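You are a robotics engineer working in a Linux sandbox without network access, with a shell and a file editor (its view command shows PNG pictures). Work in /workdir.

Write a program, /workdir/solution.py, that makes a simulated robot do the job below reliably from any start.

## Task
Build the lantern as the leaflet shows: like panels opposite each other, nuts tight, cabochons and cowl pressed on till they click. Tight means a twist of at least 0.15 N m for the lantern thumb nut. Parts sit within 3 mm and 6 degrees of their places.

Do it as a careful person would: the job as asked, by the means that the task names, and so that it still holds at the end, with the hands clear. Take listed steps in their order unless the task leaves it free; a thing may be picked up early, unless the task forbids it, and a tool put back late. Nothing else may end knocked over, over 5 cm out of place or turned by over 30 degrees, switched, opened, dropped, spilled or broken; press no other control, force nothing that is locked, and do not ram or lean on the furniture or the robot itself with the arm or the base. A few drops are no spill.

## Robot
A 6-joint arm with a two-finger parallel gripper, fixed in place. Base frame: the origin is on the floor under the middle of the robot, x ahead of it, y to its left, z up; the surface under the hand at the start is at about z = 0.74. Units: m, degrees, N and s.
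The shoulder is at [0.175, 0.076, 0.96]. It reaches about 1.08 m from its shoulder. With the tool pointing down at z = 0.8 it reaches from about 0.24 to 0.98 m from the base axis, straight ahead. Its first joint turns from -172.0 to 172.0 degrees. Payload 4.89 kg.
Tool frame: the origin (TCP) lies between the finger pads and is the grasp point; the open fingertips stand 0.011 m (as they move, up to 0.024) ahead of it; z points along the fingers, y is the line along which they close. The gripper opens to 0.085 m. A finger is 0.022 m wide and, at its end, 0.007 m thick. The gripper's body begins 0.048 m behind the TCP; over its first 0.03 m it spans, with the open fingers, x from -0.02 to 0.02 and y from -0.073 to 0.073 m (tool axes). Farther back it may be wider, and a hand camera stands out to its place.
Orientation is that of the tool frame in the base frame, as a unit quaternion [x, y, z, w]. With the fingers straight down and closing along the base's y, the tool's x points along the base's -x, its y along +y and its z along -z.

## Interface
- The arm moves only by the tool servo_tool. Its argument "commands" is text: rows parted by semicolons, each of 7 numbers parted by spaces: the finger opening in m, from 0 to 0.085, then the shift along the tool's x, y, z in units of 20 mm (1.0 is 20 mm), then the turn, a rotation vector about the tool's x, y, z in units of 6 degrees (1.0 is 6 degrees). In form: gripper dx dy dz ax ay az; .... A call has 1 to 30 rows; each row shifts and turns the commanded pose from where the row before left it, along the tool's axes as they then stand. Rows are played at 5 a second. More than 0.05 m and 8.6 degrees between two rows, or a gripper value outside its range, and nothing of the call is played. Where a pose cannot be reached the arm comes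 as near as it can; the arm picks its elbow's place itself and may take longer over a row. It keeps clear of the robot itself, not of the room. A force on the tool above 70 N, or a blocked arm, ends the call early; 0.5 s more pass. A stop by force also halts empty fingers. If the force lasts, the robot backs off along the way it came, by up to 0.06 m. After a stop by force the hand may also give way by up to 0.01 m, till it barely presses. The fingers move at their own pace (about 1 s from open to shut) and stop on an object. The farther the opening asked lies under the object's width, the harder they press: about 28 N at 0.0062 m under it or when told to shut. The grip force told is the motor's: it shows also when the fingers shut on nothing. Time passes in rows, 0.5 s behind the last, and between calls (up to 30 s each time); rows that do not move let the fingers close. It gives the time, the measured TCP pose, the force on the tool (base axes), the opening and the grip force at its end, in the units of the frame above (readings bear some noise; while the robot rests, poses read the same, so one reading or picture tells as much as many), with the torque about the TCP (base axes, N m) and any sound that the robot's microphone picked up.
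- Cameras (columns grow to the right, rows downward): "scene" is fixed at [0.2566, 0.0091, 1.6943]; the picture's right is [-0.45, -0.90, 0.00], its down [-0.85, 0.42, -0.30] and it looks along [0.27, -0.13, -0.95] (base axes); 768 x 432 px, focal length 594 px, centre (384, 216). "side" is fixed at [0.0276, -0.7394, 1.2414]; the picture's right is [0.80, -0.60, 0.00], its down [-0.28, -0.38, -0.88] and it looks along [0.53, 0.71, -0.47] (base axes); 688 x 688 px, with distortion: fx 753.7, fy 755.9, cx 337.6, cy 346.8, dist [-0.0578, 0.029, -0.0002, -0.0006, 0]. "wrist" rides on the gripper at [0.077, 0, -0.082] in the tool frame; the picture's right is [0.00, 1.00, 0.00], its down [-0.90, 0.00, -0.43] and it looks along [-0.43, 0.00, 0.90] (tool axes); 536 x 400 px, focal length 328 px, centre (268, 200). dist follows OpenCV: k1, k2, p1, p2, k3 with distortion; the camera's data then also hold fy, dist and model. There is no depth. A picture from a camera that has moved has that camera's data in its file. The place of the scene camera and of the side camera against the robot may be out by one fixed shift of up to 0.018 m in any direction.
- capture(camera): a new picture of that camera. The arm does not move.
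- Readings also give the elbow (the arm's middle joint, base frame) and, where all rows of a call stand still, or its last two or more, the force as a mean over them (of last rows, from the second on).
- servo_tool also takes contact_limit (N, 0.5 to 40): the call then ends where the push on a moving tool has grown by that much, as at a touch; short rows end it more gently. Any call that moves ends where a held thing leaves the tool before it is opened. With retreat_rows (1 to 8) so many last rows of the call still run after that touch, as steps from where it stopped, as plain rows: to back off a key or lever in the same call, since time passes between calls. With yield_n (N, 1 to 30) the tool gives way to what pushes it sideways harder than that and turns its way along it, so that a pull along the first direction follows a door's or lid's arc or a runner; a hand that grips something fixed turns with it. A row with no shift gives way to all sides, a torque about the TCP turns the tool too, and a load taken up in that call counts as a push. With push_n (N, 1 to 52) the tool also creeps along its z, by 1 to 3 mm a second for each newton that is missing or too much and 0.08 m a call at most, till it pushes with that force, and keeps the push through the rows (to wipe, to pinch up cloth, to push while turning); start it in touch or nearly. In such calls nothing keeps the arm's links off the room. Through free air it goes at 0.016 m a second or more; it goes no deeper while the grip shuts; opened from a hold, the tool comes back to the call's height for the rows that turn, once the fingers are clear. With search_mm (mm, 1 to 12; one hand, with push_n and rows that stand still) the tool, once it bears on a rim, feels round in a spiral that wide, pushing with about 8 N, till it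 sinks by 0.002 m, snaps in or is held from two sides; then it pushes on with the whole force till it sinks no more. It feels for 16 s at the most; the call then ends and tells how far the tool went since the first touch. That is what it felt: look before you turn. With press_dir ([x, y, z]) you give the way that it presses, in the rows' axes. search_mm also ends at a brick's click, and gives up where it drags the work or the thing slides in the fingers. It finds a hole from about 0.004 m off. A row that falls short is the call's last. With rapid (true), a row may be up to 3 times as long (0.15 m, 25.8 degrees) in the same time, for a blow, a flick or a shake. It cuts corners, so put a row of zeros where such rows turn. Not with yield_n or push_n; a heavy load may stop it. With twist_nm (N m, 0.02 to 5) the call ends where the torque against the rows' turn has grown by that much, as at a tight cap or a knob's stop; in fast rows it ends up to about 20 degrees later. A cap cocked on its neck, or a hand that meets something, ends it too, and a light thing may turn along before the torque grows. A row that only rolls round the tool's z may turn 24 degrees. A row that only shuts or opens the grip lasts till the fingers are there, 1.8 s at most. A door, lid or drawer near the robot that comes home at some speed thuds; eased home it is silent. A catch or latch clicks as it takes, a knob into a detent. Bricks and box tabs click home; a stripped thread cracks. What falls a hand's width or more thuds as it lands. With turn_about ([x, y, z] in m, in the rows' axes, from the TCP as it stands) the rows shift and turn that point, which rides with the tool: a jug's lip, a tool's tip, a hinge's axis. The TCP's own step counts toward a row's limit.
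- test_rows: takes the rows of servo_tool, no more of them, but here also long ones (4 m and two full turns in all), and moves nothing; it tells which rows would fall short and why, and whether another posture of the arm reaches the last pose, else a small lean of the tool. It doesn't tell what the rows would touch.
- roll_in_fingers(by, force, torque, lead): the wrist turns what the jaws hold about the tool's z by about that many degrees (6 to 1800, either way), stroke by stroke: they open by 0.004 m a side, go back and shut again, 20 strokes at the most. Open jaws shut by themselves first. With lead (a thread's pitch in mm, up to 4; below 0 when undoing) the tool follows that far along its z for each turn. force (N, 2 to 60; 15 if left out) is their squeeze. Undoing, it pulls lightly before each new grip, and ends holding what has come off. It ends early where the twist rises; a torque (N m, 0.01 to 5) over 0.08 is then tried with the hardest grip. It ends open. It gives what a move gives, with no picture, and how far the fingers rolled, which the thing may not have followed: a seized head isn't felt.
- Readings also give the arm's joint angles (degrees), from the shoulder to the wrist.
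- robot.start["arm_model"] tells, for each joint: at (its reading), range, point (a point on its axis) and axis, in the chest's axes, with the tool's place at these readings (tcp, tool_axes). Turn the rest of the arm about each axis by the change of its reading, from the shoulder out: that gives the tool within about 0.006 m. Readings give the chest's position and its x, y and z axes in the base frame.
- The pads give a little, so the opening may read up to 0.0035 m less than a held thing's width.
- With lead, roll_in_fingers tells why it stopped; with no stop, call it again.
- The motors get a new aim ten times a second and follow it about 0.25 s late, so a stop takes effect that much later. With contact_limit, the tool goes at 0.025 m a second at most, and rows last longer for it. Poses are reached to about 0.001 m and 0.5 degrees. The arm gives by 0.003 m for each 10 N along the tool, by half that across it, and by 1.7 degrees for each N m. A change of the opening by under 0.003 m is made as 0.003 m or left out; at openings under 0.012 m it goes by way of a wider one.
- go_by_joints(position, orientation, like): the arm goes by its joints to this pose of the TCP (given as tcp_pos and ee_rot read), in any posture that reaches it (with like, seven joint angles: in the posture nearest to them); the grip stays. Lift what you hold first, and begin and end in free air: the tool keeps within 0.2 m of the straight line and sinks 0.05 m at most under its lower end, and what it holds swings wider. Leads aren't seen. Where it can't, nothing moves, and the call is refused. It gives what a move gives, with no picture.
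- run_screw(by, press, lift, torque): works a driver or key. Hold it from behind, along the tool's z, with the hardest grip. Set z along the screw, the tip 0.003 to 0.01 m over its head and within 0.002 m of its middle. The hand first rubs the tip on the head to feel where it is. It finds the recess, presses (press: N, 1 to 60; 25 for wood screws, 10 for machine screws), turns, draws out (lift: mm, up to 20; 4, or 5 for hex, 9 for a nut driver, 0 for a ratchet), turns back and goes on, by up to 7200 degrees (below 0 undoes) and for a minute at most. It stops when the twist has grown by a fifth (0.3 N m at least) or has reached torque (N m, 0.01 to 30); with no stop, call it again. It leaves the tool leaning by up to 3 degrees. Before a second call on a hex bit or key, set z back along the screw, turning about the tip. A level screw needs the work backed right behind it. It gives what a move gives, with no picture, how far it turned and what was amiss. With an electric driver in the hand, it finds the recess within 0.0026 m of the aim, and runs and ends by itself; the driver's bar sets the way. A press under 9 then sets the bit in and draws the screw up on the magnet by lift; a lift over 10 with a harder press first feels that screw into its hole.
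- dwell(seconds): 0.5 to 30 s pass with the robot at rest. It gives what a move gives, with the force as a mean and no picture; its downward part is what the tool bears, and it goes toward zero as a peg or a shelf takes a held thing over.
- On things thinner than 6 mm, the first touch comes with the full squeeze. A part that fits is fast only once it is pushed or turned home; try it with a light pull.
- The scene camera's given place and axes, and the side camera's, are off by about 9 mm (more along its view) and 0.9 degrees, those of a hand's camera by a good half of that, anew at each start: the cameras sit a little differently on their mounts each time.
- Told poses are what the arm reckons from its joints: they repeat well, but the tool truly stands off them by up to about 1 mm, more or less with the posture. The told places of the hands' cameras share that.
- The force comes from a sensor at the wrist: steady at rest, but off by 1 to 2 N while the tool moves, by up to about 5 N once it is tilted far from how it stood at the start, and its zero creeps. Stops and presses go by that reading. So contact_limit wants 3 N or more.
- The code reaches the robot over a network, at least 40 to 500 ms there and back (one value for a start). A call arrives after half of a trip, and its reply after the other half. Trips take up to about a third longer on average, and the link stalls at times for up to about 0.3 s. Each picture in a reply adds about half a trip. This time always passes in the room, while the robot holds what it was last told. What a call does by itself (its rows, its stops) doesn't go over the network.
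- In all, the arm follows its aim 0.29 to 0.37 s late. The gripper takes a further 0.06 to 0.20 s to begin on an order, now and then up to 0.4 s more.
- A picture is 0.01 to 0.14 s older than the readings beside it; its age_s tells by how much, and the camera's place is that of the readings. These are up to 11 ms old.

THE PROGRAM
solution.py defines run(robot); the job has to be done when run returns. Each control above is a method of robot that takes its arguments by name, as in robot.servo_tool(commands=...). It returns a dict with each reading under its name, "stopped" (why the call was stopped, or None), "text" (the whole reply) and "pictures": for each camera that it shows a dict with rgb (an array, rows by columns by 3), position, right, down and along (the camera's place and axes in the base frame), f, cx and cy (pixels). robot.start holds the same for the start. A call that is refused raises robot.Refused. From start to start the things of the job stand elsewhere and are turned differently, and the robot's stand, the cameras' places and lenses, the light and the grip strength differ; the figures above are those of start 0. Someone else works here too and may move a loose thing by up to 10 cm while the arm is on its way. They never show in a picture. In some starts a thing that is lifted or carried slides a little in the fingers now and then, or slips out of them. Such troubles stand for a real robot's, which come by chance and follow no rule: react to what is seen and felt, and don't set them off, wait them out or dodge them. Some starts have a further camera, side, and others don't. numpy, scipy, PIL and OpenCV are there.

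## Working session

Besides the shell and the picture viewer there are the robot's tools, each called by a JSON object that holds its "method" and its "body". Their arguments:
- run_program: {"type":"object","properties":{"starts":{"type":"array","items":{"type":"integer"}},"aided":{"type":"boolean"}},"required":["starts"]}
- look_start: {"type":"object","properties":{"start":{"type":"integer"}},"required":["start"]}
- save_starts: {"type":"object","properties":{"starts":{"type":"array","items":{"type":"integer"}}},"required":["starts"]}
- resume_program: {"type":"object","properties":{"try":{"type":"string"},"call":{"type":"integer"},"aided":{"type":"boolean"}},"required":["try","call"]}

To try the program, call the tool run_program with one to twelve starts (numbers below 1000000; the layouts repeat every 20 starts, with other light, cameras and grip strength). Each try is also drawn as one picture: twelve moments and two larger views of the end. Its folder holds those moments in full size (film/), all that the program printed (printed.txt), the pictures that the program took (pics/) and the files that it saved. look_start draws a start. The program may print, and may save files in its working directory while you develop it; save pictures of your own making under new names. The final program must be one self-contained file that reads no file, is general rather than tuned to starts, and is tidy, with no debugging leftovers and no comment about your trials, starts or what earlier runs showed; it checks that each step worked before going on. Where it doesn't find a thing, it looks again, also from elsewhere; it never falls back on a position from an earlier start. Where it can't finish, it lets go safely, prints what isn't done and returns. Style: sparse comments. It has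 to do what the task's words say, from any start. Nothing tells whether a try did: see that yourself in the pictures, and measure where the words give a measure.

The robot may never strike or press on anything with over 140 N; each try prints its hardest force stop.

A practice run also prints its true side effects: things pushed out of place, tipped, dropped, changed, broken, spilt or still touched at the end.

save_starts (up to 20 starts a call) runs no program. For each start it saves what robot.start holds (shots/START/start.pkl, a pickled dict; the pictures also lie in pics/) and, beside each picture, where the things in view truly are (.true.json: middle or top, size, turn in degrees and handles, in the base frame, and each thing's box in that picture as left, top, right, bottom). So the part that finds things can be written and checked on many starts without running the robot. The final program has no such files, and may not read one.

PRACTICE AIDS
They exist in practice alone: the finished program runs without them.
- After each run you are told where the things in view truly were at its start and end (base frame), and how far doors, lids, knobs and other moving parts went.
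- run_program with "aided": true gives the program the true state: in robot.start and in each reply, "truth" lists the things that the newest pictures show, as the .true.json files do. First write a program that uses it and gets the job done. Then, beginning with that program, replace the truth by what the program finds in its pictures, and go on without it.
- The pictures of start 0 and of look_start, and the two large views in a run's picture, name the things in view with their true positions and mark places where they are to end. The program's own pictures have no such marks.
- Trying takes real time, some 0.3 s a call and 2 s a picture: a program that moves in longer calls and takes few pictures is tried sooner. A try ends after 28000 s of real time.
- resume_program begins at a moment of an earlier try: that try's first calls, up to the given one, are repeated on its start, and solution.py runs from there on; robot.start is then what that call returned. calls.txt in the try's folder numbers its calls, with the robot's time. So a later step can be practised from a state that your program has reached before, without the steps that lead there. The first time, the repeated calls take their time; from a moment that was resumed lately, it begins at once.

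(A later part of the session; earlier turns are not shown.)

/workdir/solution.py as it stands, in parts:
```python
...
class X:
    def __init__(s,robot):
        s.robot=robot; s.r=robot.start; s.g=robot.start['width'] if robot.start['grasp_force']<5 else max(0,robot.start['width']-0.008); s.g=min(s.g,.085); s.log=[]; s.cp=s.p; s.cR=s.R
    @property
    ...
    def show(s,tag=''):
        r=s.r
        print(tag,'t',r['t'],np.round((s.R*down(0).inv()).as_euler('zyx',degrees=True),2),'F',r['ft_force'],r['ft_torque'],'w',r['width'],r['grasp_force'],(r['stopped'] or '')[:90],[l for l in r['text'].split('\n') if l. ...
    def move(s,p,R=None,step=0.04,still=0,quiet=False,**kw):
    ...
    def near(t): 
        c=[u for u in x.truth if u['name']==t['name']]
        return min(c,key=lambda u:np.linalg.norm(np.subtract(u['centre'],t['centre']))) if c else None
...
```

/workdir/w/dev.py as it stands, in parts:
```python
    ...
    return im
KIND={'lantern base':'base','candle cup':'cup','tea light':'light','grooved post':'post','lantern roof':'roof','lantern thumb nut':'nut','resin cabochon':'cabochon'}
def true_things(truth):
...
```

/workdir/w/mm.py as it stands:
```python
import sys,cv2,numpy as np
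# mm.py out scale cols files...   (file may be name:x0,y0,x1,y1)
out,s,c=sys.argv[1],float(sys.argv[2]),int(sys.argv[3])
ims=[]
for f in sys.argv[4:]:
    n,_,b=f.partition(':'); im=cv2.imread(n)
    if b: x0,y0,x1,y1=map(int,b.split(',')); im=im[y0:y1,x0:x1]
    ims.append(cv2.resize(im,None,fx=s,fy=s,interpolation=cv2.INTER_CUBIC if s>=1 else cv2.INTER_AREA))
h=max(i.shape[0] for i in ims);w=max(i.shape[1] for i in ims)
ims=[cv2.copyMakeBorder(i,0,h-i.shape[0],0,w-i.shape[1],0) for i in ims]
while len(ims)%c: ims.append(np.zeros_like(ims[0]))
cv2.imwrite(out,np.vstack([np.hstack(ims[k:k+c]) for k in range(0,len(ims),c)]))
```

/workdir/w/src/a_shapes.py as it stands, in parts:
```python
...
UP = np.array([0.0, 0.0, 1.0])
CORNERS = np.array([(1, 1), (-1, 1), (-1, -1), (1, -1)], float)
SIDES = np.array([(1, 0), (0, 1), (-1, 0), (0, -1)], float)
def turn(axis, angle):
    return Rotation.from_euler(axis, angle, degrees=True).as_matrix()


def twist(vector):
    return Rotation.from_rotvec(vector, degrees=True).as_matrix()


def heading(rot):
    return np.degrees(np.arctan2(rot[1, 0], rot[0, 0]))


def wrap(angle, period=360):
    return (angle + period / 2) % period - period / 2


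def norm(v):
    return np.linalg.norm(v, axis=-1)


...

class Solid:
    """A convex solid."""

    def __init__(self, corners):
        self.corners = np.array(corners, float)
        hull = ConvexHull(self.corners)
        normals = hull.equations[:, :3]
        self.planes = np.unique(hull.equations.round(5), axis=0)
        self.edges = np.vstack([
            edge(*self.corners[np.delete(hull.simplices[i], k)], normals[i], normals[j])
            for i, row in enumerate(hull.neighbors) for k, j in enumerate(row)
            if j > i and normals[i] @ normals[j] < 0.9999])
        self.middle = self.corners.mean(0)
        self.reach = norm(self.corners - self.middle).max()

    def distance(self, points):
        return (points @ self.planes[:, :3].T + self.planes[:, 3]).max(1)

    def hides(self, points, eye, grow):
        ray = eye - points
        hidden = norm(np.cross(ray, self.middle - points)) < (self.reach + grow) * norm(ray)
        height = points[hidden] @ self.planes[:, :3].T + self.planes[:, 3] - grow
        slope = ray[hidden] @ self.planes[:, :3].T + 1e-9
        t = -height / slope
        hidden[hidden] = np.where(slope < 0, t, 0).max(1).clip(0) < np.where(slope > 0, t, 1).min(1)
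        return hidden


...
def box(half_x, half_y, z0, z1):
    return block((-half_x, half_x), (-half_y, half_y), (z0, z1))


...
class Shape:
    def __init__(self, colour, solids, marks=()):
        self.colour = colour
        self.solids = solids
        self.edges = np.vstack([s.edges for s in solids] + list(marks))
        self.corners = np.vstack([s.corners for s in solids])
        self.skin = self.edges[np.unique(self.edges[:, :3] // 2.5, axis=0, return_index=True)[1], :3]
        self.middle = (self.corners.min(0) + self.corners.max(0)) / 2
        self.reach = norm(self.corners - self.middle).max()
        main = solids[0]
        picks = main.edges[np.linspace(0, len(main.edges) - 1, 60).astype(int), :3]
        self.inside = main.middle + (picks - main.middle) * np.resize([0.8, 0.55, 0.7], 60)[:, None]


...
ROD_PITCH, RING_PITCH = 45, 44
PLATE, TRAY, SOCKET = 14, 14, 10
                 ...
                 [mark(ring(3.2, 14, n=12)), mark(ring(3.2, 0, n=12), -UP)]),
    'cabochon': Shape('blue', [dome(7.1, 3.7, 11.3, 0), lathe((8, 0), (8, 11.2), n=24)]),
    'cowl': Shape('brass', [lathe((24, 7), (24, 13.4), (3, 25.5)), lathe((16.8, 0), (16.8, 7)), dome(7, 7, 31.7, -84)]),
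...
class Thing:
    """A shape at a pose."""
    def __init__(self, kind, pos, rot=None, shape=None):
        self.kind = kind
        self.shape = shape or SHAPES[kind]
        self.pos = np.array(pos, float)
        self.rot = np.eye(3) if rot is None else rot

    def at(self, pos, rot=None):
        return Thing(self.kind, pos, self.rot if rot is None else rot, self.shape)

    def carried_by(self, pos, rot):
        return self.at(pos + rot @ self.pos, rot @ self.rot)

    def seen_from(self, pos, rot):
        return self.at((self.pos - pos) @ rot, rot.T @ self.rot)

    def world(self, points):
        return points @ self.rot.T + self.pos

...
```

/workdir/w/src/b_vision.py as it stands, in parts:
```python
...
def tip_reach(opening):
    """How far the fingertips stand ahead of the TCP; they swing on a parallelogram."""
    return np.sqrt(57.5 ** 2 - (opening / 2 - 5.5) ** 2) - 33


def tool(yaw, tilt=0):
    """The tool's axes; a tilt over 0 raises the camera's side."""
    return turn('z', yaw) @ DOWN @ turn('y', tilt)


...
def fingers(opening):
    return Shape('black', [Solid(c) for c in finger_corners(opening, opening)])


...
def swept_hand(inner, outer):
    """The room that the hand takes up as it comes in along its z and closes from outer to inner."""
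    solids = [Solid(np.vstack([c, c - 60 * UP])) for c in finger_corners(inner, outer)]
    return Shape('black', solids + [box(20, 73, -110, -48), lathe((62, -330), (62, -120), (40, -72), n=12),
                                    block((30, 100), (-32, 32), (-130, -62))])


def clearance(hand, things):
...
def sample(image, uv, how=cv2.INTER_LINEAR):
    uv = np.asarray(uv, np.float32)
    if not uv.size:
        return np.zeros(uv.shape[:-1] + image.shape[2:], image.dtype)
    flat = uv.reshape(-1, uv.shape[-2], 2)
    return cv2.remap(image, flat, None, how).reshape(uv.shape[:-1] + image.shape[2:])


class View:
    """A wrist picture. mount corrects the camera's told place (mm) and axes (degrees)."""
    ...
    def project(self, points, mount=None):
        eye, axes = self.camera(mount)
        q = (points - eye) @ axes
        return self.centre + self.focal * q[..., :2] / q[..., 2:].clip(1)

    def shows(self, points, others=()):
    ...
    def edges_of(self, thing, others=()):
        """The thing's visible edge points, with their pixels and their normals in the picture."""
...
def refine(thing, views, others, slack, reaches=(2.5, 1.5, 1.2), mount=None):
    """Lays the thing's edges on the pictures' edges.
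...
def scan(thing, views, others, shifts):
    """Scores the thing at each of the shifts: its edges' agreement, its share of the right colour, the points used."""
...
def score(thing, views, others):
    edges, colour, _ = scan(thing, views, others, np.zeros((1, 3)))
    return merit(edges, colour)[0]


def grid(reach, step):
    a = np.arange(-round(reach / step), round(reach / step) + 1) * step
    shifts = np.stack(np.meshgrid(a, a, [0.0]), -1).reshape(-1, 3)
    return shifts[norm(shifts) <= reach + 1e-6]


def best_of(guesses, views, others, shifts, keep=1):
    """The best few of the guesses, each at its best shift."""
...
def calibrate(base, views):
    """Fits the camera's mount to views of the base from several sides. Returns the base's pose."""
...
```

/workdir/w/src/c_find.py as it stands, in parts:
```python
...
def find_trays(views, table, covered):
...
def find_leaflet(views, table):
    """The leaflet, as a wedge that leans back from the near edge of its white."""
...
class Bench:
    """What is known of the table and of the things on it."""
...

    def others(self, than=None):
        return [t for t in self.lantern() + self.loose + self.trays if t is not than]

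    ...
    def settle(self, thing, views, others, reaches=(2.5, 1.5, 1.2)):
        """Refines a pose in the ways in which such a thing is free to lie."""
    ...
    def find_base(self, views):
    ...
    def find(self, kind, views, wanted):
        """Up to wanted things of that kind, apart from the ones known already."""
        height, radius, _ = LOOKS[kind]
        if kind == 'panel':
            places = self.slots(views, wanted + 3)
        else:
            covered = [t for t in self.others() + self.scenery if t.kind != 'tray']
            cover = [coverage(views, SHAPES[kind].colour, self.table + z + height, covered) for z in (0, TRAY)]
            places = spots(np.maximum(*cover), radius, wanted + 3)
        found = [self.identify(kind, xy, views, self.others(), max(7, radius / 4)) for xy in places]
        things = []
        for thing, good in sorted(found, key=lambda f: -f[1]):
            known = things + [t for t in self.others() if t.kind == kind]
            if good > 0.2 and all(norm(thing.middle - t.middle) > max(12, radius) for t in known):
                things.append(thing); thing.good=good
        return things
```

```bash
cd /workdir/w; sed -i 's/places = self.slots(views, wanted + 3)/places = self.slots(views, wanted + 4)/; s/radius, wanted + 3)$/radius, 2 * wanted + 3)/' src/c_find.py; cat > src/d_arm.py <<'E'
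# ---------------------------------------------------------------- the arm

class Setback(Exception):
    """A step did not work; it can be tried again."""


class Arm:
    """Moves the tool in the base frame, keeping track of the pose that it was last told."""

    def __init__(self, robot):
        self.robot = robot
        self.reading = robot.start
        self.mount = np.zeros(6)
        self.opening = min(85, self.width)
        self.heard = ''
        self.aim, self.aim_rot = self.pos, self.rot

    @property
    def pos(self):
        return 1000 * np.array(self.reading['tcp_pos'])

    @property
    def rot(self):
        return Rotation.from_quat(self.reading['ee_rot']).as_matrix()

    @property
    def width(self):
        return 1000 * self.reading['width']

    def play(self, rows, **options):
        """Plays rows of a shift and a turn, in the tool's axes. Returns why they were stopped, if they were."""
        for first in range(0, len(rows), 30):
            text = ';'.join(' '.join(f'{x:.5f}' for x in (self.opening / 1000, *row[:3] / 20, *row[3:] / 6))
                            for row in rows[first:first + 30])
            self.reading = self.robot.servo_tool(commands=text, **options)
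            self.heard += str(self.reading.get('heard') or '')
            if self.reading['stopped']:
                return self.reading['stopped']
        return None

    def follow(self, legs, rot=None, still=1, **options):
        """Goes through legs of a place and a row length; the turn to rot is spread over the longest leg."""
        starts = [self.aim] + [np.asarray(pos, float) for pos, _ in legs]
        longest = np.argmax(norm(np.diff(starts, axis=0)))
        rows, now = [], self.aim_rot
        for i, (pos, step) in enumerate(legs):
            shift, spin = pos - starts[i], np.zeros(3)
            if i == longest and rot is not None:
                spin = Rotation.from_matrix(now.T @ rot).as_rotvec(degrees=True)
            n = int(np.ceil(max(norm(shift) / step, norm(spin) / 8.4, 1) - 1e-6))
            for _ in range(n):
                rows.append(np.r_[shift @ now, spin] / n)
                now = now @ twist(spin / n)
        stopped = self.play(rows + [np.zeros(6)] * still, **options)
        if stopped and 'push_n' not in options and 'force' in stopped:
            way = (starts[-1] - starts[0]) / (norm(starts[-1] - starts[0]) + 1e-9)
            self.aim = starts[0] + way * (way @ (self.pos - starts[0]))
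            if norm(self.aim - self.pos) > 3 or rot is not None:
                self.take_up()
        elif stopped or 'push_n' in options:
            self.take_up()
        else:
            self.aim, self.aim_rot = starts[-1], now
            if not options:
                self.aim = self.aim + 0.4 * (self.pos - self.aim)
                self.aim_rot = now @ twist(0.4 * Rotation.from_matrix(now.T @ self.rot).as_rotvec(degrees=True))
        return stopped

    def take_up(self):
        self.aim, self.aim_rot = self.pos, self.rot

    def move(self, pos, rot=None, step=45):
        """A move through free air. Its last row is short, which makes it end true."""
        pos = np.asarray(pos, float)
        way = pos - self.aim
        legs = [(pos - 2 * way / norm(way), step), (pos, step)] if norm(way) > 10 else [(pos, step)]
        stopped = self.follow(legs, rot)
        if stopped or norm(self.pos - pos) > 5:
            raise Setback(stopped or 'the arm did not get there')

    def swing(self, pos, rot):
        """Like move, but it never turns the short way through the end of the wrist's range."""
        yaws = [tool_yaw(self.aim_rot), tool_yaw(rot)]
        if abs(yaws[1] - yaws[0]) > 170:
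            self.follow([((self.aim + pos) / 2, 45)], tool(np.mean(yaws)), still=0)
        self.move(pos, rot)

    def set_opening(self, opening):
        self.opening = float(np.clip(opening, 0, 85))
        self.play([np.zeros(6)] * 2)

    def look(self):
        picture = self.robot.capture(camera='wrist')['pictures']['wrist']
        return View(picture, self.mount, Thing('hand', self.pos, self.rot, fingers(round(self.width))))


def tool_yaw(rot):
    return np.degrees(np.arctan2(-rot[0, 1], rot[1, 1]))


def within_wrist_range(pos, yaw):
    bearing = np.degrees(np.arctan2(pos[1], pos[0] - 60) - np.arcsin(126 / max(130, norm(pos[:2] - [60, 0]))))
    return abs(yaw - bearing) < 160 and abs(yaw) < 170


E
cat > src/e_job.py <<'E'
# ---------------------------------------------------------------- the job

# Per kind: its width between the pads, the fingertips' height over its foot and its foot's seat over the base plate.
PARTS = {'cup': (44, 11.5, 12), 'light': (38, 9.5, 24), 'post': (16, 56, -4), 'panel': (1.2, 57, 0),
         'roof': (42, 6, 84), 'nut': (24, 2, 86), 'cabochon': (16, 3.3, 87), 'cowl': (48, 2.5, 99.7)}
# Per kind: how far over its seat the foot first meets something.
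LEAD_IN = {'cup': 10, 'light': 8, 'post': 103, 'panel': 84, 'roof': 15, 'nut': 13, 'cabochon': 2, 'cowl': 7.5}
SYMMETRY = {'post': 90, 'panel': 180, 'roof': 90}
NAMES = {'cup': 'candle cup', 'light': 'tea light', 'nut': 'thumb nut'}
SURE = 0.48
TIGHT = 0.22


def seat(kind, xy=(0, 0), yaw=0, metal=None):
    place = Thing(kind, [*xy, PARTS[kind][2]], turn('z', yaw))
    place.metal = metal
    return place


def leaflet_steps():
    steps = [seat('cup'), seat('light')] + [seat('post', c * ROD_PITCH) for c in CORNERS]
    steps += [seat('panel', SIDES[i] * ROD_PITCH, 90 * (i + 1), ('brass', 'copper')[i % 2]) for i in (0, 2, 1, 3)]
    steps += [seat('roof')] + [seat('nut', CORNERS[i] * ROD_PITCH) for i in (0, 2, 1, 3)]
    return steps + [seat('cabochon', s * RING_PITCH) for s in SIDES] + [seat('cowl')]


def metal_of(panel, views, others):
    counts = {'brass': 0, 'copper': 0}
    for view in views:
        inside = panel.world(panel.shape.inside)
        uv = view.project(inside[view.shows(inside, others)])
        for metal in counts:
            counts[metal] += int(sample(view.colours[metal], uv, cv2.INTER_NEAREST).sum())
    return max(counts, key=counts.get)


class Builder:
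    def __init__(self, robot):
        self.arm = Arm(robot)
        self.bench = Bench()
        self.steps = leaflet_steps()
        self.held = None

    # ---- getting about

    def obstacles(self, than=None):
        return self.bench.others(than) + self.bench.scenery

    def cruising_height(self, rot):
        """The lowest TCP height at which the hand and what it holds pass over everything."""
        hand = Thing('hand', [0, 0, 0], rot, swept_hand(16, 85))
        lowest = min([hand.bottom] + [self.held.carried_by(hand.pos, rot).bottom for _ in range(bool(self.held))])
        return max(t.top for t in self.bench.others()) + 14 - lowest

    def rise(self):
        arm = self.arm
        z = self.cruising_height(arm.aim_rot)
        if arm.aim[2] < z - 1:
            arm.move([*arm.aim[:2], z], step=25)

    def travel(self, pos, rot):
        """Goes over the things to above pos, but no lower than is safe."""
        self.rise()
        z = max(self.cruising_height(rot), pos[2])
        if z > self.arm.aim[2] + 30 and self.held:
            self.arm.move([*self.arm.aim[:2], z])
        self.arm.swing(np.array([*pos[:2], z]), rot)

    def view_of(self, point, distance, yaw, tilt=0, aside=0):
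        rot = tool(yaw, tilt)
        pos = point - rot @ (CAMERA_AT + distance * CAMERA_ALONG + [0, aside, 0])
        hand = Thing('hand', pos, rot, swept_hand(85, 85))
        while clearance(hand, self.bench.scenery) < 25:
            hand.pos[2] += 20
        self.travel(hand.pos, rot)
        return self.arm.look()

    # ---- looking

    def sweep(self, shift=0):
        arm, views = self.arm, []
        arm.opening = 85
        height = self.bench.table + 340
        arm.move([*arm.aim[:2], height])
        stations = [(440 + 110 * ((i + shift) % 2), y + 40 * shift) for i, y in enumerate(range(-520, 200, 130))]
        for x, y in stations[::1 if arm.aim[1] < -200 else -1]:
            arm.swing(np.array([x, y, height]), tool(0))
            views.append(arm.look())
        return views

    def survey(self):
        bench = self.bench
        for attempt in range(3):
            views = self.sweep(attempt)
            base = bench.find_base(views)
            if base:
                break
        else:
            raise Setback('the lantern base was not found')
        bench.base, bench.scenery = base, find_leaflet(views, bench.table)
        middle = base.pos + 30 * UP
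        around = [self.view_of(middle, *station) for station in (
            (270, 0, 20, 60), (230, 70, 0, -30), (230, 0, -14), (230, -80, 0, 30), (320, -110, 12))]
        bench.base = calibrate(base, views + around)
        bench.table = bench.base.pos[2] - PLATE
        bench.scenery = find_leaflet(views, bench.table)
        bench.trays = find_trays(views, bench.table, [bench.base] + bench.scenery)
        for kind in ('roof', 'post', 'panel', 'cowl', 'cup', 'light', 'nut', 'cabochon'):
            self.take_stock(kind, views + around)

    def missing(self, kind):
        return sum(s.kind == kind for s in self.steps) - sum(t.kind == kind for t in self.bench.loose)

    def take_stock(self, kind, views):
        wanted = self.missing(kind)
        for thing in self.bench.find(kind, views, wanted)[:wanted] if wanted > 0 else []:
            log('  found', kind, thing.pos, round(thing.tilt), round(thing.good, 2))
            if thing.good > SURE:
                thing.metal = metal_of(thing, views, self.bench.others()) if kind == 'panel' else None
                self.bench.loose.append(thing)

    def search(self, kind, near):
        """Looks for missing things of a kind, first around a place and then all over the table."""
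        self.arm.opening = 85
        wanted = self.missing(kind)
        if near is not None:
            point = np.array([*near[:2], self.bench.table + TRAY])
            self.take_stock(kind, [self.view_of(point, 290, yaw, 8) for yaw in (70, 0, -70)])
        for attempt in range(2):
            if self.missing(kind) == wanted:
                self.take_stock(kind, self.sweep(attempt))

    def track_lantern(self, view, others=()):
        """Brings the lantern's pose up to date from a view. Returns whether it is where it was thought to be."""
        bench = self.bench
        whole = bench.whole()
        others = [*others, *bench.loose, *bench.trays]
        if len(view.edges_of(whole, others)[0]) < 150:
            return True
        seen = refine(whole, [view], others, [1, 1, 0, 0, 0, 1], (4, 2.5, 1.5, 1.2))
        edges = scan(seen, [view], others, np.zeros((1, 3)))[0][0]
        log('  lantern', seen.pos - whole.pos, round(wrap(heading(seen.rot) - heading(whole.rot)), 2), round(edges, 2))
        if edges > 0.3:
            bench.base = bench.base.at(seen.pos, seen.rot)
        return edges > 0.3

    # ---- picking up

    def grasps(self, part, place):
        """Ways to take an upright part from above, as the hand's pose and opening, best first."""
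        width, tips, _ = PARTS[part.kind]
        period = SYMMETRY.get(part.kind) if part.kind != 'roof' else None
        yaws = wrap(heading(part.rot) + np.arange(0, 360, period)) if period else np.arange(-165, 166, 15)
        floor = Thing('table', [*part.pos[:2], self.bench.table], None, FLOOR)
        obstacles = [t for t in self.obstacles(part) if t.top > part.pos[2] + tips - 1]
        found = []
        for yaw in yaws:
            for spare in (12, 7):
                axis = part.world(np.array([0, 0, tips + 12]))
                pos = np.array([*axis[:2], part.pos[2] + tips + tip_reach(width)])
                room = clearance(Thing('hand', pos, tool(yaw), swept_hand(width, width + spare)), obstacles)
                if within_wrist_range(pos, yaw) and room > 0.5:
                    cost = abs(yaw - place) / 30 - min(room, 7) - spare / 5
                    found.append((cost, pos, tool(yaw), width + spare))
        return [g[1:] for g in sorted(found, key=lambda g: g[0])]

    def confirm(self, part, views):
        """The part's pose as the newest views show it."""
        bench = self.bench
        others = bench.others(part)
        guess = best_of([part], views[-1:], others, grid(4, 0.8))[0]
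        seen = bench.settle(guess, views, others)
        good = score(seen, views[-1:], others)
        log('  confirm', part.kind, seen.pos, seen.pos - part.pos, round(seen.tilt, 1), round(good, 2))
        if good < 0.36:
            bench.loose.remove(part)
            self.last_seen = part.pos
            raise Setback(f'the {part.kind} is not where it was')
        part.pos, part.rot = seen.pos, seen.rot

    def pick(self, part, yaw):
        arm, (width, _, _) = self.arm, PARTS[part.kind]
        grasps = self.grasps(part, yaw)
        if not grasps:
            raise Setback(f'there is no room to take the {part.kind}')
        pos, rot, arm.opening = grasps[0]
        above = part.top + 10 + tip_reach(width)
        self.travel(pos + 70 * UP, rot)
        views = [arm.look()]
        self.confirm(part, views)
        pos, rot, _ = self.grasps(part, tool_yaw(rot))[0]
        arm.move([*pos[:2], above], rot, step=20)
        views.append(arm.look())
        self.confirm(part, views)
        pos, rot, opening = self.grasps(part, tool_yaw(rot))[0]
        arm.opening = opening
        arm.move([*pos[:2], above - 4], rot)
        if arm.follow([(pos + 5 * UP, 5), (pos, 2.5)], contact_limit=6):
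            raise Setback(f'the fingers met something on the way to the {part.kind}')
        log('  at grasp', arm.pos - pos, tool_yaw(rot), opening)
        arm.set_opening(width - 16)
        if abs(arm.width - width) > 2.5 or (part.kind == 'panel' and arm.width < 0.5):
            arm.set_opening(opening)
            raise Setback(f'the fingers did not close on the {part.kind}')
        self.bench.loose.remove(part)
        self.held = squared_up(part.seen_from(arm.pos, arm.rot))
        log('  held', self.held.pos, arm.width, arm.reading['grasp_force'])
        arm.move(arm.aim + 14 * UP, step=5)

    def check_hold(self, view, slid=24):
        """Finds out whether the held part is still there, and how far it has slid."""
        arm = self.arm
        part = self.held.carried_by(arm.pos, arm.rot)
        if abs(arm.width - PARTS[part.kind][0]) > 2.5 or arm.width < 0.5:
            raise Setback(f'the {part.kind} left the fingers')
        others = self.bench.others()
        slides = np.arange(-2, slid, 0.5)
        edges = scan(part, [view], others, -slides[:, None] * UP)[0]
        log('  hold', round(edges[4], 2), slides[edges.argmax()], round(edges.max(), 2))
        if abs(slides[edges.argmax()]) > 1.6 and edges.max() > edges[4] + 0.05:
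            part = part.at(part.pos - slides[edges.argmax()] * UP)
            part = refine(part, [view], others, [0.2, 0.2, 2, 0, 0, 0])
            self.held = part.seen_from(arm.pos, arm.rot)
            log('  SLID', self.held.pos)

    # ---- putting in

    def poses_for(self, place):
        """The hand's poses that put the held part at its place, best first."""
        arm, base, kind = self.arm, self.bench.base, place.kind
        target = place.carried_by(base.pos, base.rot)
        if kind in SYMMETRY:
            yaw = tool_yaw(target.rot @ self.held.rot.T)
            yaws = wrap(yaw + np.arange(0, 360, SYMMETRY[kind]))
        else:
            yaws = wrap(heading(base.rot) + np.arange(0, 360, 45))
        width = PARTS[kind][0]
        found = []
        for yaw in yaws:
            rot = tool(yaw)
            pos = target.pos - rot @ self.held.pos
            hand = Thing('hand', pos, rot, swept_hand(width, width + 9))
            room = clearance(hand, [t for t in self.obstacles() if t.top > hand.bottom - 1])
            if within_wrist_range(pos, yaw):
                found.append((abs(yaw - tool_yaw(arm.aim_rot)) / 45 + abs(yaw) / 90 - min(room, 6), pos, rot))
        return [g[1:] for g in sorted(found, key=lambda g: g[0])]

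    def height_over(self, place):
        part = self.held.carried_by(self.arm.pos, self.arm.rot)
        return part.pos[2] - self.bench.base.pos[2] - place.pos[2]

    def lower(self, place, stop_at):
        """Lowers the held part till it touches, slowly where it enters and where it seats."""
        arm, height = self.arm, self.height_over(place)
        lead = LEAD_IN[place.kind]
        marks = [(lead + 3, 5), (lead - 5, 1.5), (stop_at + 7, 5), (stop_at - 3, 1.5)]
        legs, last = [], height
        for z, step in marks:
            z = max(z, stop_at - 3)
            if z < last - 0.5:
                legs.append((arm.aim - (height - z) * UP, step))
                last = z
        stopped = arm.follow(legs, contact_limit=6) if legs else None
        log('  lowered', round(self.height_over(place), 1), arm.pos - arm.aim, arm.reading['ft_force'], (stopped or '')[:50])
        if stopped and 'left the tool' in stopped:
            raise Setback(f'the {place.kind} left the fingers')

    def insert(self, place):
        arm, kind = self.arm, place.kind
        rest = {'nut': 6, 'cabochon': 1.3, 'cowl': 1.6}.get(kind, 0)
        pos, rot = self.poses_for(place)[0]
        entry = LEAD_IN[kind] + 8
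        self.travel(pos + (entry + 15) * UP, rot)
        view = arm.look()
        self.check_hold(view)
        if not self.track_lantern(view, [self.held.carried_by(arm.pos, arm.rot)]):
            raise Setback('the lantern is not where it was')
        pos, rot = self.poses_for(place)[0]
        arm.move(pos + entry * UP, rot, step=12)
        log('  over', arm.pos - pos, tool_yaw(rot))
        for attempt in range(3):
            self.lower(place, rest)
            if self.height_over(place) > rest + 1.2:
                self.check_hold(arm.look())
            if self.height_over(place) < rest + 1.2:
                return
            stopped = arm.follow([(arm.aim, 1)], still=4, push_n=8, search_mm=3)
            log('  searched', round(self.height_over(place), 1), arm.pos - pos, stopped, arm.reading['text'][-200:])
        raise Setback(f'the {kind} did not go in')

    def tighten(self):
        arm = self.arm
        start, rolled = arm.pos[2], 0
        for _ in range(4):
            arm.reading = arm.robot.roll_in_fingers(by=1440, force=15, torque=TIGHT, lead=1.0)
            arm.take_up()
            arm.opening = min(85, arm.width)
            log('  rolled', arm.reading.get('fingers rolled'), arm.reading['stopped'], arm.pos[2] - start, tool_yaw(arm.rot), arm.reading['t'])
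            if arm.reading['stopped']:
                return
        raise Setback('the nut did not come tight')

    def press(self, place):
        arm = self.arm
        arm.heard = ''
        for force in (14, 22, 30):
            arm.follow([(arm.aim, 1)], still=7, push_n=force)
            log('  pressed', force, round(self.height_over(place), 1), arm.heard, arm.reading['ft_force'])
            if arm.heard:
                return
        raise Setback(f'the {place.kind} did not click')

    def let_go(self):
        arm = self.arm
        if self.held and arm.opening < arm.width + 1:
            arm.set_opening(arm.width + 9)
        self.held = None
        arm.move(arm.aim + 30 * UP, step=10)

    def fit(self, place):
        bench, kind = self.bench, place.kind
        parts = [t for t in bench.loose if t.kind == kind and t.metal == place.metal]
        if not parts:
            self.search(kind, self.last_seen)
            parts = [t for t in bench.loose if t.kind == kind and t.metal == place.metal]
        if not parts:
            raise Setback(f'no {kind} was found')
        part = min(parts, key=lambda t: (t.tilt > 8, norm(t.pos - bench.base.pos)))
        self.pick(part, wrap(heading(bench.base.rot), 90))
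        self.insert(place)
        if kind == 'nut':
            self.tighten()
        elif kind in ('cabochon', 'cowl'):
            self.press(place)
        self.let_go()
        bench.fitted.append(place)

    def build(self):
        self.last_seen = None
        self.survey()
        while self.steps:
            log('==', self.steps[0].kind, self.arm.reading['t'])
            try:
                self.fit(self.steps[0])
            except Setback as e:
                print('setback', e)
                self.arm.look()
                self.arm.robot.capture(camera='scene')
                return
            self.steps.pop(0)
        self.rise()


FLOOR = Shape('green', [box(400, 400, -50, 0)])


def squared_up(part):
    """The pose in the tool's frame that the closing pads give to a part."""
    rot = DOWN @ turn('z', heading(DOWN @ part.rot) if part.kind == 'roof' else 0)
    middle = part.world(np.array([0, 0, PARTS[part.kind][1] + 8]))
    return part.at([middle[0], 0, part.pos[2]], rot)


def log(*a):
    print(*[np.round(x, 2) if isinstance(x, (np.ndarray, np.floating)) else x for x in a])


def run(robot):
    np.set_printoptions(suppress=True)
    Builder(robot).build()
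E
python - <<'E'
s=open('/workdir/w/src/c_find.py').read()
s=s.replace("""    def others(self""","""    def whole(self):
        \"\"\"The lantern as it stands now, as one thing.\"\"\"
        solids = [s.moved(part) for part in self.fitted for s in part.shape.solids]
        marks = [moved_edges(m, part) for part in self.fitted for m in part.shape.marks]
        return Thing('base', self.base.pos, self.base.rot,
                     Shape('brass', self.base.shape.solids + solids, self.base.shape.marks + marks))

    def others(self""")
open('/workdir/w/src/c_find.py','w').write(s)
s=open('/workdir/w/src/a_shapes.py').read()
s=s.replace("""        self.solids = solids
""","""        self.solids, self.marks = solids, list(marks)
""").replace("[s.edges for s in solids] + list(marks))","[s.edges for s in solids] + self.marks)")
s=s.replace("""    def distance(self, points):
        return (points @""","""    def moved(self, pose):
        return Solid(pose.world(self.corners))

    def distance(self, points):
        return (points @""")
s=s.replace("""class Solid:""","""def moved_edges(edges, pose):
    return np.hstack([pose.world(edges[:, :3]), (edges[:, 3:].reshape(-1, 3) @ pose.rot.T).reshape(-1, 9)])


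class Solid:""")
s=s.replace("""        self.rot = np.eye(3) if rot is None else rot
""","""        self.rot = np.eye(3) if rot is None else rot
        self.metal = None
""")
open('/workdir/w/src/a_shapes.py','w').write(s)
E
cat > build.sh <<'E'
#!/bin/bash
cd /workdir/w; cat src/*.py > ../solution.py; cd ..; python -c "import solution" && wc -l solution.py; rm -rf __pycache__
E
chmod +x build.sh; ./build.sh
```

```text
1099 solution.py
```

{"method": "run_program", "body": {"starts": [0,1,3]}}

```text
start 0: the program ran to its end; ended at 339 s after 167 calls; force stops 0; side effects: none; picture: runs/010_start0/film.png
truly, at the start (base frame, m): lantern base middle [0.491, -0.146, 0.796], turned -90.0 degrees; grooved post middle [0.556, 0.196, 0.788], turned -90.0 degrees; grooved post middle [0.556, 0.142, 0.788], turned -90.0 degrees; grooved post middle [0.556, 0.088, 0.788], turned -90.0 degrees; grooved post middle [0.556, 0.034, 0.788], turned -90.0 degrees; brass lantern panel middle [0.406, 0.172, 0.785], turned -90.0 degrees; brass lantern panel middle [0.476, 0.058, 0.785], turned -90.0 degrees; copper lantern panel middle [0.406, 0.058, 0.785], turned -90.0 degrees; copper lantern panel middle [0.476, 0.172, 0.785], turned -90.0 degrees; candle cup middle [0.492, -0.438, 0.754], turned -90.0 degrees; tea light middle [0.554, -0.412, 0.762], turned 173.0 degrees; lantern roof middle [0.538, -0.312, 0.765], turned -90.0 degrees; lantern thumb nut middle [0.5, -0.03, 0.747], turned 95.0 degrees; resin cabochon middle [0.392, -0.307, 0.762], turned 124.0 degrees; lantern thumb nut middle [0.428, -0.318, 0.761], turned -90.0 degrees; resin cabochon middle [0.362, -0.362, 0.762], turned -90.0 degrees
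truly, at the end (base frame, m): lantern base middle [0.491, -0.146, 0.796], turned -90.0 degrees; grooved post middle [0.536, -0.191, 0.794], turned -89.0 degrees; grooved post middle [0.446, -0.19, 0.794], turned -90.0 degrees; grooved post middle [0.446, -0.101, 0.794], turned -90.0 degrees; grooved post middle [0.536, -0.1, 0.794], turned -90.0 degrees; brass lantern panel middle [0.405, 0.172, 0.785], turned -90.0 degrees; brass lantern panel middle [0.536, -0.145, 0.795], turned -90.0 degrees; copper lantern panel middle [0.404, 0.058, 0.785], turned -90.0 degrees; copper lantern panel middle [0.475, 0.172, 0.785], turned -90.0 degrees; candle cup middle [0.491, -0.146, 0.776], turned -90.0 degrees; tea light middle [0.491, -0.146, 0.786], turned 172.0 degrees; lantern roof middle [0.538, -0.312, 0.765], turned -90.0 degrees; lantern thumb nut middle [0.5, -0.03, 0.747], turned 95.0 degrees; resin cabochon middle [0.392, -0.307, 0.762], turned 124.0 degrees; lantern thumb nut middle [0.428, -0.318, 0.761], turned -90.0 degrees; resin cabochon middle [0.362, -0.362, 0.762], turned -90.0 degrees
3 -0.07] 0.0 0.82
  confirm light [ 553.42 -411.47  753.32] [ 0.24  0.23 -0.02] 0.0 0.72
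  at grasp [0.28 0.37 0.19] -0.0 50
  held [ 0.28  0.   32.68] 37.6 28.0
  hold 0.65 -0.5 0.67
  lantern [ 0.14 -0.31  0.  ] 0.02 0.68
  over [-0.44 -0.13 15.63] 0.08
  lowered -0.5 [ 0.44 -0.38  2.3 ] [-1.5, 1.2, 5.5] 
== post 122.6
  confirm post [555.15  34.15 743.23] [ 0.02 -0.05 -0.06] 0.0 0.66
  confirm post [555.33  34.09 743.09] [ 0.18 -0.05 -0.13] 0.0 0.68
  at grasp [-0.23 -0.19  0.06] 0.43 28
  held [-0.23  0.   80.6 ] 16.0 27.6
  hold 0.63 -0.5 0.64
  lantern [0.02 0.3  0.  ] -0.13 0.77
  over [  0.01  -0.19 110.8 ] -0.05
  lowered -0.6 [ 0.31 -0.41  2.28] [-1.8, 1.1, 5.7] 
== post 157.2
  confirm post [555.5   88.17 743.46] [ 0.72 -0.16 -0.06] 0.0 0.63
  confirm post [555.61  88.24 743.24] [ 0.11  0.07 -0.22] 0.0 0.7
  at grasp [0.29 0.06 0.41] 0.32 28
  held [ 0.35  0.   80.96] 16.0 27.9
  hold 0.61 0.5 0.62
  lantern [-0.35 -0.06  0.  ] 0.07 0.7
  over [ -0.07  -0.15 111.34] 0.02
  lowered -0.3 [ 0.36 -0.39 -0.  ] [-0.8, 0.5, 0.9] stopped in row 5: the force on the tool changed by
== post 191.4
  confirm post [554.86 142.11 743.42] [-0.47 -0.1  -0.1 ] 0.0 0.67
  confirm post [555.4  142.18 743.23] [ 0.54  0.07 -0.19] 0.0 0.69
  at grasp [ 0.2  -0.18  0.12] 0.06 28
  held [ 0.2   0.   80.67] 16.0 27.8
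  hold 0.61 0.5 0.61
  lantern [-0.17 -0.1   0.  ] -0.17 0.66
  over [  0.25   0.12 110.64] -0.15
  lowered -0.4 [ 0.35  0.07 -0.  ] [-1.3, 0.0, 0.8] stopped in row 4: the force on the tool changed by
== post 227.0
  confirm post [554.16 196.11 743.6 ] [-1.01  0.16  0.04] 0.0 0.48
  confirm post [554.71 195.84 743.66] [ 0.55 -0.27  0.06] 0.0 0.65
  at grasp [ 0.29 -0.14  0.39] 3.8 28
  held [ 0.28  0.   80.94] 16.0 28.2
  hold 0.65 0.0 0.65
  lantern [ 0.59 -0.09  0.  ] 0.36 0.76
  over [ -0.     0.06 110.47] 0.21
  lowered -0.1 [-0.4  -0.26  2.55] [-1.2, 1.1, 5.1] 
== panel 263.7
  confirm panel [477.46  57.47 743.74] [ 1.06 -0.55  0.02] 2.5 0.7
  confirm panel [477.65  57.16 743.75] [ 0.19 -0.31  0.01] 2.6 0.59
  at grasp [0.37 0.24 0.15] 90.21 13.2
  held [ 0.17  0.   81.56] 1.2 21.6
  hold 0.39 -2.0 0.39
  lantern [-0.07  0.13  0.  ] -0.14 0.75
  over [ 0.31 -0.03 92.25] 90.07
  lowered -0.1 [ 0.09 -0.32  3.1 ] [-1.8, 0.8, 5.2] 
== panel 298.9
  found panel [ 563.01 -334.24  745.34] 1 0.3
  found panel [ 583.81 -302.2   745.35] 0 0.22
  found panel [ 583.12 -284.03  745.36] 0 0.22
  found panel [ 582.42 -321.22  745.35] 1 0.21
setback no panel was found

start 1: the program ran to its end; ended at 282 s after 166 calls; force stops 0; side effects: none; picture: runs/010_start1/film.png
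truly, at the start (base frame, m): lantern base middle [0.586, -0.227, 0.796], turned 65.0 degrees; grooved post middle [0.659, 0.095, 0.788], turned -95.0 degrees; grooved post middle [0.655, 0.041, 0.788], turned -95.0 degrees; grooved post middle [0.65, -0.013, 0.788], turned -95.0 degrees; grooved post middle [0.645, -0.067, 0.788], turned -95.0 degrees; brass lantern panel middle [0.508, 0.084, 0.785], turned -95.0 degrees; brass lantern panel middle [0.568, -0.036, 0.785], turned -95.0 degrees; copper lantern panel middle [0.498, -0.029, 0.785], turned -95.0 degrees; copper lantern panel middle [0.578, 0.078, 0.785], turned -95.0 degrees; candle cup middle [0.598, -0.534, 0.754], turned -88.0 degrees; tea light middle [0.676, -0.531, 0.762], turned -88.0 degrees; lantern roof middle [0.64, -0.406, 0.765], turned -88.0 degrees; lantern thumb nut middle [0.528, -0.362, 0.761], turned -88.0 degrees; resin cabochon middle [0.499, -0.457, 0.762], turned -176.0 degrees; lantern thumb nut middle [0.53, -0.416, 0.761], turned -88.0 degrees; resin cabochon middle [0.471, -0.403, 0.762], turned -29.0 degrees
truly, at the end (base frame, m): lantern base middle [0.586, -0.227, 0.796], turned 65.0 degrees; grooved post middle [0.646, -0.205, 0.794], turned -115.0 degrees; grooved post middle [0.608, -0.287, 0.794], turned -115.0 degrees; grooved post middle [0.526, -0.249, 0.794], turned -115.0 degrees; grooved post middle [0.564, -0.167, 0.794], turned -115.0 degrees; brass lantern panel middle [0.506, 0.084, 0.785], turned -95.0 degrees; brass lantern panel middle [0.605, -0.186, 0.795], turned -25.0 degrees; copper lantern panel middle [0.495, -0.029, 0.785], turned -95.0 degrees; copper lantern panel middle [0.576, 0.078, 0.785], turned -95.0 degrees; candle cup middle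 [0.586, -0.227, 0.776], turned -83.0 degrees; tea light middle [0.586, -0.227, 0.786], turned -83.0 degrees; lantern roof middle [0.64, -0.406, 0.765], turned -88.0 degrees; lantern thumb nut middle [0.528, -0.362, 0.761], turned -88.0 degrees; resin cabochon middle [0.499, -0.457, 0.762], turned -176.0 degrees; lantern thumb nut middle [0.53, -0.416, 0.761], turned -88.0 degrees; resin cabochon middle [0.471, -0.403, 0.762], turned -29.0 degrees
irm light [ 676.02 -531.32  753.8 ] [ 0.41 -0.38  0.45] 0.0 0.66
  at grasp [ 0.18  0.32 -0.2 ] -30.0 50
  held [-0.05  0.   32.39] 37.1 32.2
  hold 0.66 0.0 0.66
  lantern [0.24 0.02 0.  ] 0.1 0.71
  over [-0.2  -0.44 15.25] -24.81
  lowered 0.7 [ 0.18 -0.46 -0.  ] [-0.3, 0.0, 1.2] stopped in row 12: the force on the tool changed b
== post 106.2
  confirm post [644.87 -66.8  743.37] [-0.21 -0.33 -0.06] 0.0 0.69
  confirm post [644.92 -66.7  743.33] [ 0.06  0.1  -0.05] 0.0 0.7
  at grasp [ 0.48 -0.    0.13] -4.95 28
  held [ 0.31  0.   80.57] 16.0 31.4
  hold 0.59 -0.5 0.6
  lantern [-0.15 -0.33  0.  ] -0.23 0.74
  over [ -0.45  -0.27 110.97] -25.04
  lowered 0.1 [-0.27  0.34 -0.  ] [-0.7, -0.1, -0.1] stopped in row 3: the force on the tool changed by
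== post 134.0
  confirm post [650.19 -13.11 743.22] [ 0.7  -0.49 -0.05] 0.0 0.68
  confirm post [650.09 -13.06 743.11] [-0.1   0.04 -0.11] 0.0 0.68
  at grasp [ 0.41  0.06 -0.35] -4.96 28
  held [ 0.43  0.   80.09] 16.0 32.0
  hold 0.63 0.0 0.63
  lantern [0.24 0.31 0.  ] 0.11 0.71
  over [  0.25   0.03 110.85] -24.93
  lowered -0.3 [ 0.25 -0.28 -0.  ] [-1.1, 0.3, 0.8] stopped in row 4: the force on the tool changed by
== post 162.8
  confirm post [654.54  40.75 743.24] [ 0.23 -0.13 -0.05] 0.0 0.65
  confirm post [654.68  40.82 743.17] [ 0.14  0.08 -0.07] 0.0 0.7
  at grasp [ 0.02 -0.22  0.39] -5.04 28
  held [ 0.13  0.   80.83] 16.0 31.7
  hold 0.62 -0.5 0.62
  lantern [-0.46 -0.03  0.  ] -0.08 0.75
  over [  0.86  -0.   111.61] -25.01
  lowered -0.3 [ 0.41 -0.2   3.08] [-1.5, 0.5, 4.7] 
== post 193.1
  confirm post [658.93  94.62 743.19] [-0.28 -0.15 -0.09] 0.0 0.68
  confirm post [659.7   94.57 743.09] [ 0.77 -0.05 -0.09] 0.0 0.71
  at grasp [ 0.2  -0.37 -0.04] -4.73 28
  held [ 0.09  0.   80.4 ] 16.0 31.5
  hold 0.63 -0.5 0.63
  lantern [ 0.18 -0.28  0.  ] -0.11 0.77
  over [ -0.78  -0.08 110.14] -25.12
  lowered -0.3 [0.23 0.35 2.22] [-0.6, 0.4, 5.0] 
== panel 223.6
  confirm panel [570.25 -33.38 743.5 ] [1.15 2.39 0.04] 3.0 0.45
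  confirm panel [569.62 -35.39 743.48] [-0.63 -2.01 -0.02] 2.7 0.46
  at grasp [ 0.08 -0.3   0.13] -95.07 13.2
  held [ 0.45  0.   81.83] 1.3 25.6
  hold 0.52 -2.0 0.55
  lantern [-0.18  0.17  0.  ] -0.03 0.76
  over [ 0.5   0.31 92.31] -25.15
  lowered 0.0 [ 0.4   0.38 -0.  ] [-1.2, -0.4, 0.4] stopped in row 30: the force on the tool changed b
== panel 252.6
  found panel [ 655.2  -389.17  745.71] 1 0.32
  found panel [ 657.65 -374.32  745.66] 2 0.24
setback no panel was found

start 3: the program ran to its end; ended at 253 s after 130 calls; force stops 0; side effects: none; picture: runs/010_start3/film.png
truly, at the start (base frame, m): lantern base middle [0.624, -0.242, 0.796], turned 88.0 degrees; grooved post middle [0.714, 0.08, 0.788], turned -95.0 degrees; grooved post middle [0.709, 0.026, 0.788], turned -95.0 degrees; grooved post middle [0.704, -0.028, 0.788], turned -95.0 degrees; grooved post middle [0.699, -0.082, 0.788], turned -95.0 degrees; brass lantern panel middle [0.562, 0.07, 0.785], turned -95.0 degrees; brass lantern panel middle [0.622, -0.05, 0.785], turned -95.0 degrees; copper lantern panel middle [0.552, -0.044, 0.785], turned -95.0 degrees; copper lantern panel middle [0.632, 0.063, 0.785], turned -95.0 degrees; candle cup middle [0.638, -0.554, 0.754], turned -91.0 degrees; tea light middle [0.716, -0.555, 0.762], turned -91.0 degrees; lantern roof middle [0.686, -0.429, 0.765], turned -91.0 degrees; lantern thumb nut middle [0.587, -0.368, 0.761], turned 33.0 degrees; resin cabochon middle [0.505, -0.461, 0.762], turned -9.0 degrees; lantern thumb nut middle [0.6, -0.443, 0.761], turned -178.0 degrees; resin cabochon middle [0.558, -0.447, 0.762], turned -126.0 degrees
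truly, at the end (base frame, m): lantern base middle [0.624, -0.242, 0.796], turned 88.0 degrees; grooved post middle [0.671, -0.198, 0.794], turned -92.0 degrees; grooved post middle [0.668, -0.288, 0.794], turned -91.0 degrees; grooved post middle [0.578, -0.286, 0.794], turned -92.0 degrees; grooved post middle [0.581, -0.196, 0.794], turned -92.0 degrees; brass lantern panel middle [0.562, 0.07, 0.785], turned -95.0 degrees; brass lantern panel middle [0.621, -0.05, 0.785], turned -95.0 degrees; copper lantern panel middle [0.552, -0.044, 0.785], turned -95.0 degrees; copper lantern panel middle [0.632, 0.063, 0.785], turned -95.0 degrees; candle cup middle [0.625, -0.242, 0.776], turned -93.0 degrees; tea light middle [0.624, -0.242, 0.786], turned -93.0 degrees; lantern roof middle [0.686, -0.429, 0.765], turned -91.0 degrees; lantern thumb nut middle [0.587, -0.368, 0.761], turned 33.0 degrees; resin cabochon middle [0.505, -0.461, 0.762], turned -9.0 degrees; lantern thumb nut middle [0.6, -0.443, 0.761], turned -178.0 degrees; resin cabochon middle [0.558, -0.447, 0.762], turned -126.0 degrees
ld 0.58 -1.0 0.61
  searched 0.3 [-0.38  0.15  0.26] stopped in row 5: it sank and bears again, or is held from two sides; the commanded pose is now the measured one  [0.0001, 0.0001, 0.96]
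chest axes: [[1.0, 0.0, 0.0], [0.0, 1.0, 0.0], [0.0, 0.0, 1.0]]
stopped in row 5: it sank and bears again, or is held from two sides; the commanded pose is now the measured one
  lowered 0.3 [0. 0. 0.] [-0.1, -0.6, 1.1] stopped in row 4: the force on the tool changed by
== light 88.9
  confirm light [ 715.32 -555.65  753.37] [ 0.25 -0.23 -0.05] 0.0 0.82
  confirm light [ 716.11 -555.53  753.54] [0.79 0.13 0.17] 0.0 0.74
  at grasp [ 0.19 -0.07 -0.24] -0.0 50
  held [ 0.25  0.   32.36] 38.0 42.1
  hold 0.67 1.0 0.67
  lantern [-0.05 -0.03  0.  ] 0.02 0.72
  over [ 0.02 -0.22 16.25] -1.65
  lowered -0.1 [ 0.71 -0.23 -0.  ] [0.1, -0.5, 0.9] stopped in row 13: the force on the tool changed b
== post 117.2
  confirm post [698.72 -81.91 743.25] [ 0.09 -0.62 -0.06] 0.0 0.68
  confirm post [698.84 -81.98 743.06] [ 0.11 -0.07 -0.19] 0.0 0.73
  at grasp [ 0.16 -0.12 -0.31] -5.09 28
  held [ 0.04  0.   80.14] 16.0 41.4
  hold 0.62 -1.0 0.62
  lantern [ 0.04 -0.03  0.  ] -0.1 0.76
  over [  0.08   0.95 110.67] -1.75
  lowered -0.4 [ 0.15 -0.13  2.37] [-0.8, 0.5, 5.4] 
== post 148.8
  confirm post [703.64 -28.23 743.35] [-0.02 -0.16 -0.06] 0.0 0.73
  confirm post [704.08 -28.2  743.21] [ 0.44  0.03 -0.14] 0.0 0.69
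  at grasp [0.32 0.2  0.55] -5.36 28
  held [ 0.23  0.   80.99] 16.0 42.3
  hold 0.64 0.0 0.64
  lantern [0.22 0.21 0.  ] -0.05 0.71
  over [ -0.83   0.06 110.32] -1.81
  lowered -0.3 [ 0.3  -0.07  2.31] [-0.8, 0.1, 4.8] 
== post 181.0
  confirm post [708.88  25.3  743.34] [ 0.39  0.24 -0.07] 0.0 0.64
  confirm post [709.01  25.34 743.12] [ 0.13  0.04 -0.21] 0.0 0.69
  at grasp [-0.01 -0.14  0.73] -5.88 28
  held [-0.03  0.   81.28] 16.0 42.2
  hold 0.69 0.0 0.69
  lantern [-0.11  0.05  0.  ] 0.04 0.75
  over [  0.25  -0.19 111.33] -1.77
  lowered -0.6 [0.35 0.19 2.63] [-1.0, 0.3, 4.8] 
== post 214.0
  confirm post [714.06  79.47 743.32] [ 0.61 -0.55 -0.07] 0.0 0.69
  confirm post [714.15  79.41 743.12] [ 0.09 -0.06 -0.21] 0.0 0.72
  at grasp [0.05 0.39 0.44] -4.38 28
  held [ 0.06  0.   80.98] 16.0 41.8
  hold 0.63 -0.5 0.64
  lantern [-0.18 -0.44  0.  ] 0.18 0.75
  over [  0.11   0.74 111.33] -1.58
  lowered -0.8 [ 0.36 -0.15  2.42] [-1.6, -0.1, 4.7] 
== panel 247.1
  confirm panel [623.62 -49.49 743.56] [ 0.32  0.85 -0.03] 1.7 0.25
setback the panel is not where it was
```

```bash
cd /workdir/runs; for s in 0 1 3; do grep -m22 found 010_start$s/printed.txt | grep panel | head -4; echo; done; grep -A8 "== cup" 010_start3/printed.txt | cut -c1-150; ls 010_start0/pics | head -4; cat 010_start0/pics/001_wrist.json | head -c 600; cd ../w; python mm.py a.png .75 4 $(ls ../runs/010_start0/pics/*wrist.png | sed -n '2,12p') $(ls ../runs/010_start3/pics/*wrist.png | tail -1)
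```

```text
  found panel [476.33 170.95 743.74] 2 0.6
  found panel [476.41  58.02 743.72] 1 0.57
  found panel [475.01 119.28 743.56] 0 0.3
  found panel [ 515.95 -328.4   745.31] 0 0.22

  found panel [578.76  77.84 743.42] 2 0.76
  found panel [569.1  -35.77 743.46] 2 0.76
  found panel [498.56 -29.69 743.37] 2 0.64
  found panel [508.97  83.77 743.4 ] 2 0.48

  found panel [633.23  62.88 743.55] 2 0.81
  found panel [623.29 -50.34 743.59] 3 0.81
  found panel [563.7   69.56 743.49] 2 0.65
  found panel [552.7  -43.95 743.36] 2 0.54

== cup 31.2
  confirm cup [ 636.48 -553.8   743.48] [ 1.9  -1.83 -0.07] 0.0 0.71
  confirm cup [ 636.53 -553.75  743.55] [0.05 0.04 0.07] 0.0 0.68
  at grasp [ 0.17 -0.05 -0.33] -0.0 56
  held [ 0.2   0.   33.45] 44.1 41.6
  hold 0.56 -1.0 0.62
  lantern [0.02 0.04 0.  ] -0.01 0.7
  over [ 0.72 -0.15 18.46] -1.67
  lowered 10.0 [ 0.43 -0.19 -0.  ] [-0.8, -0.4, 0.5] stopped in row 7: the force on the tool changed by
000_scene.json
000_scene.png
000_side.json
000_side.pngcat: 010_start0/pics/001_wrist.json: No such file or directory
```

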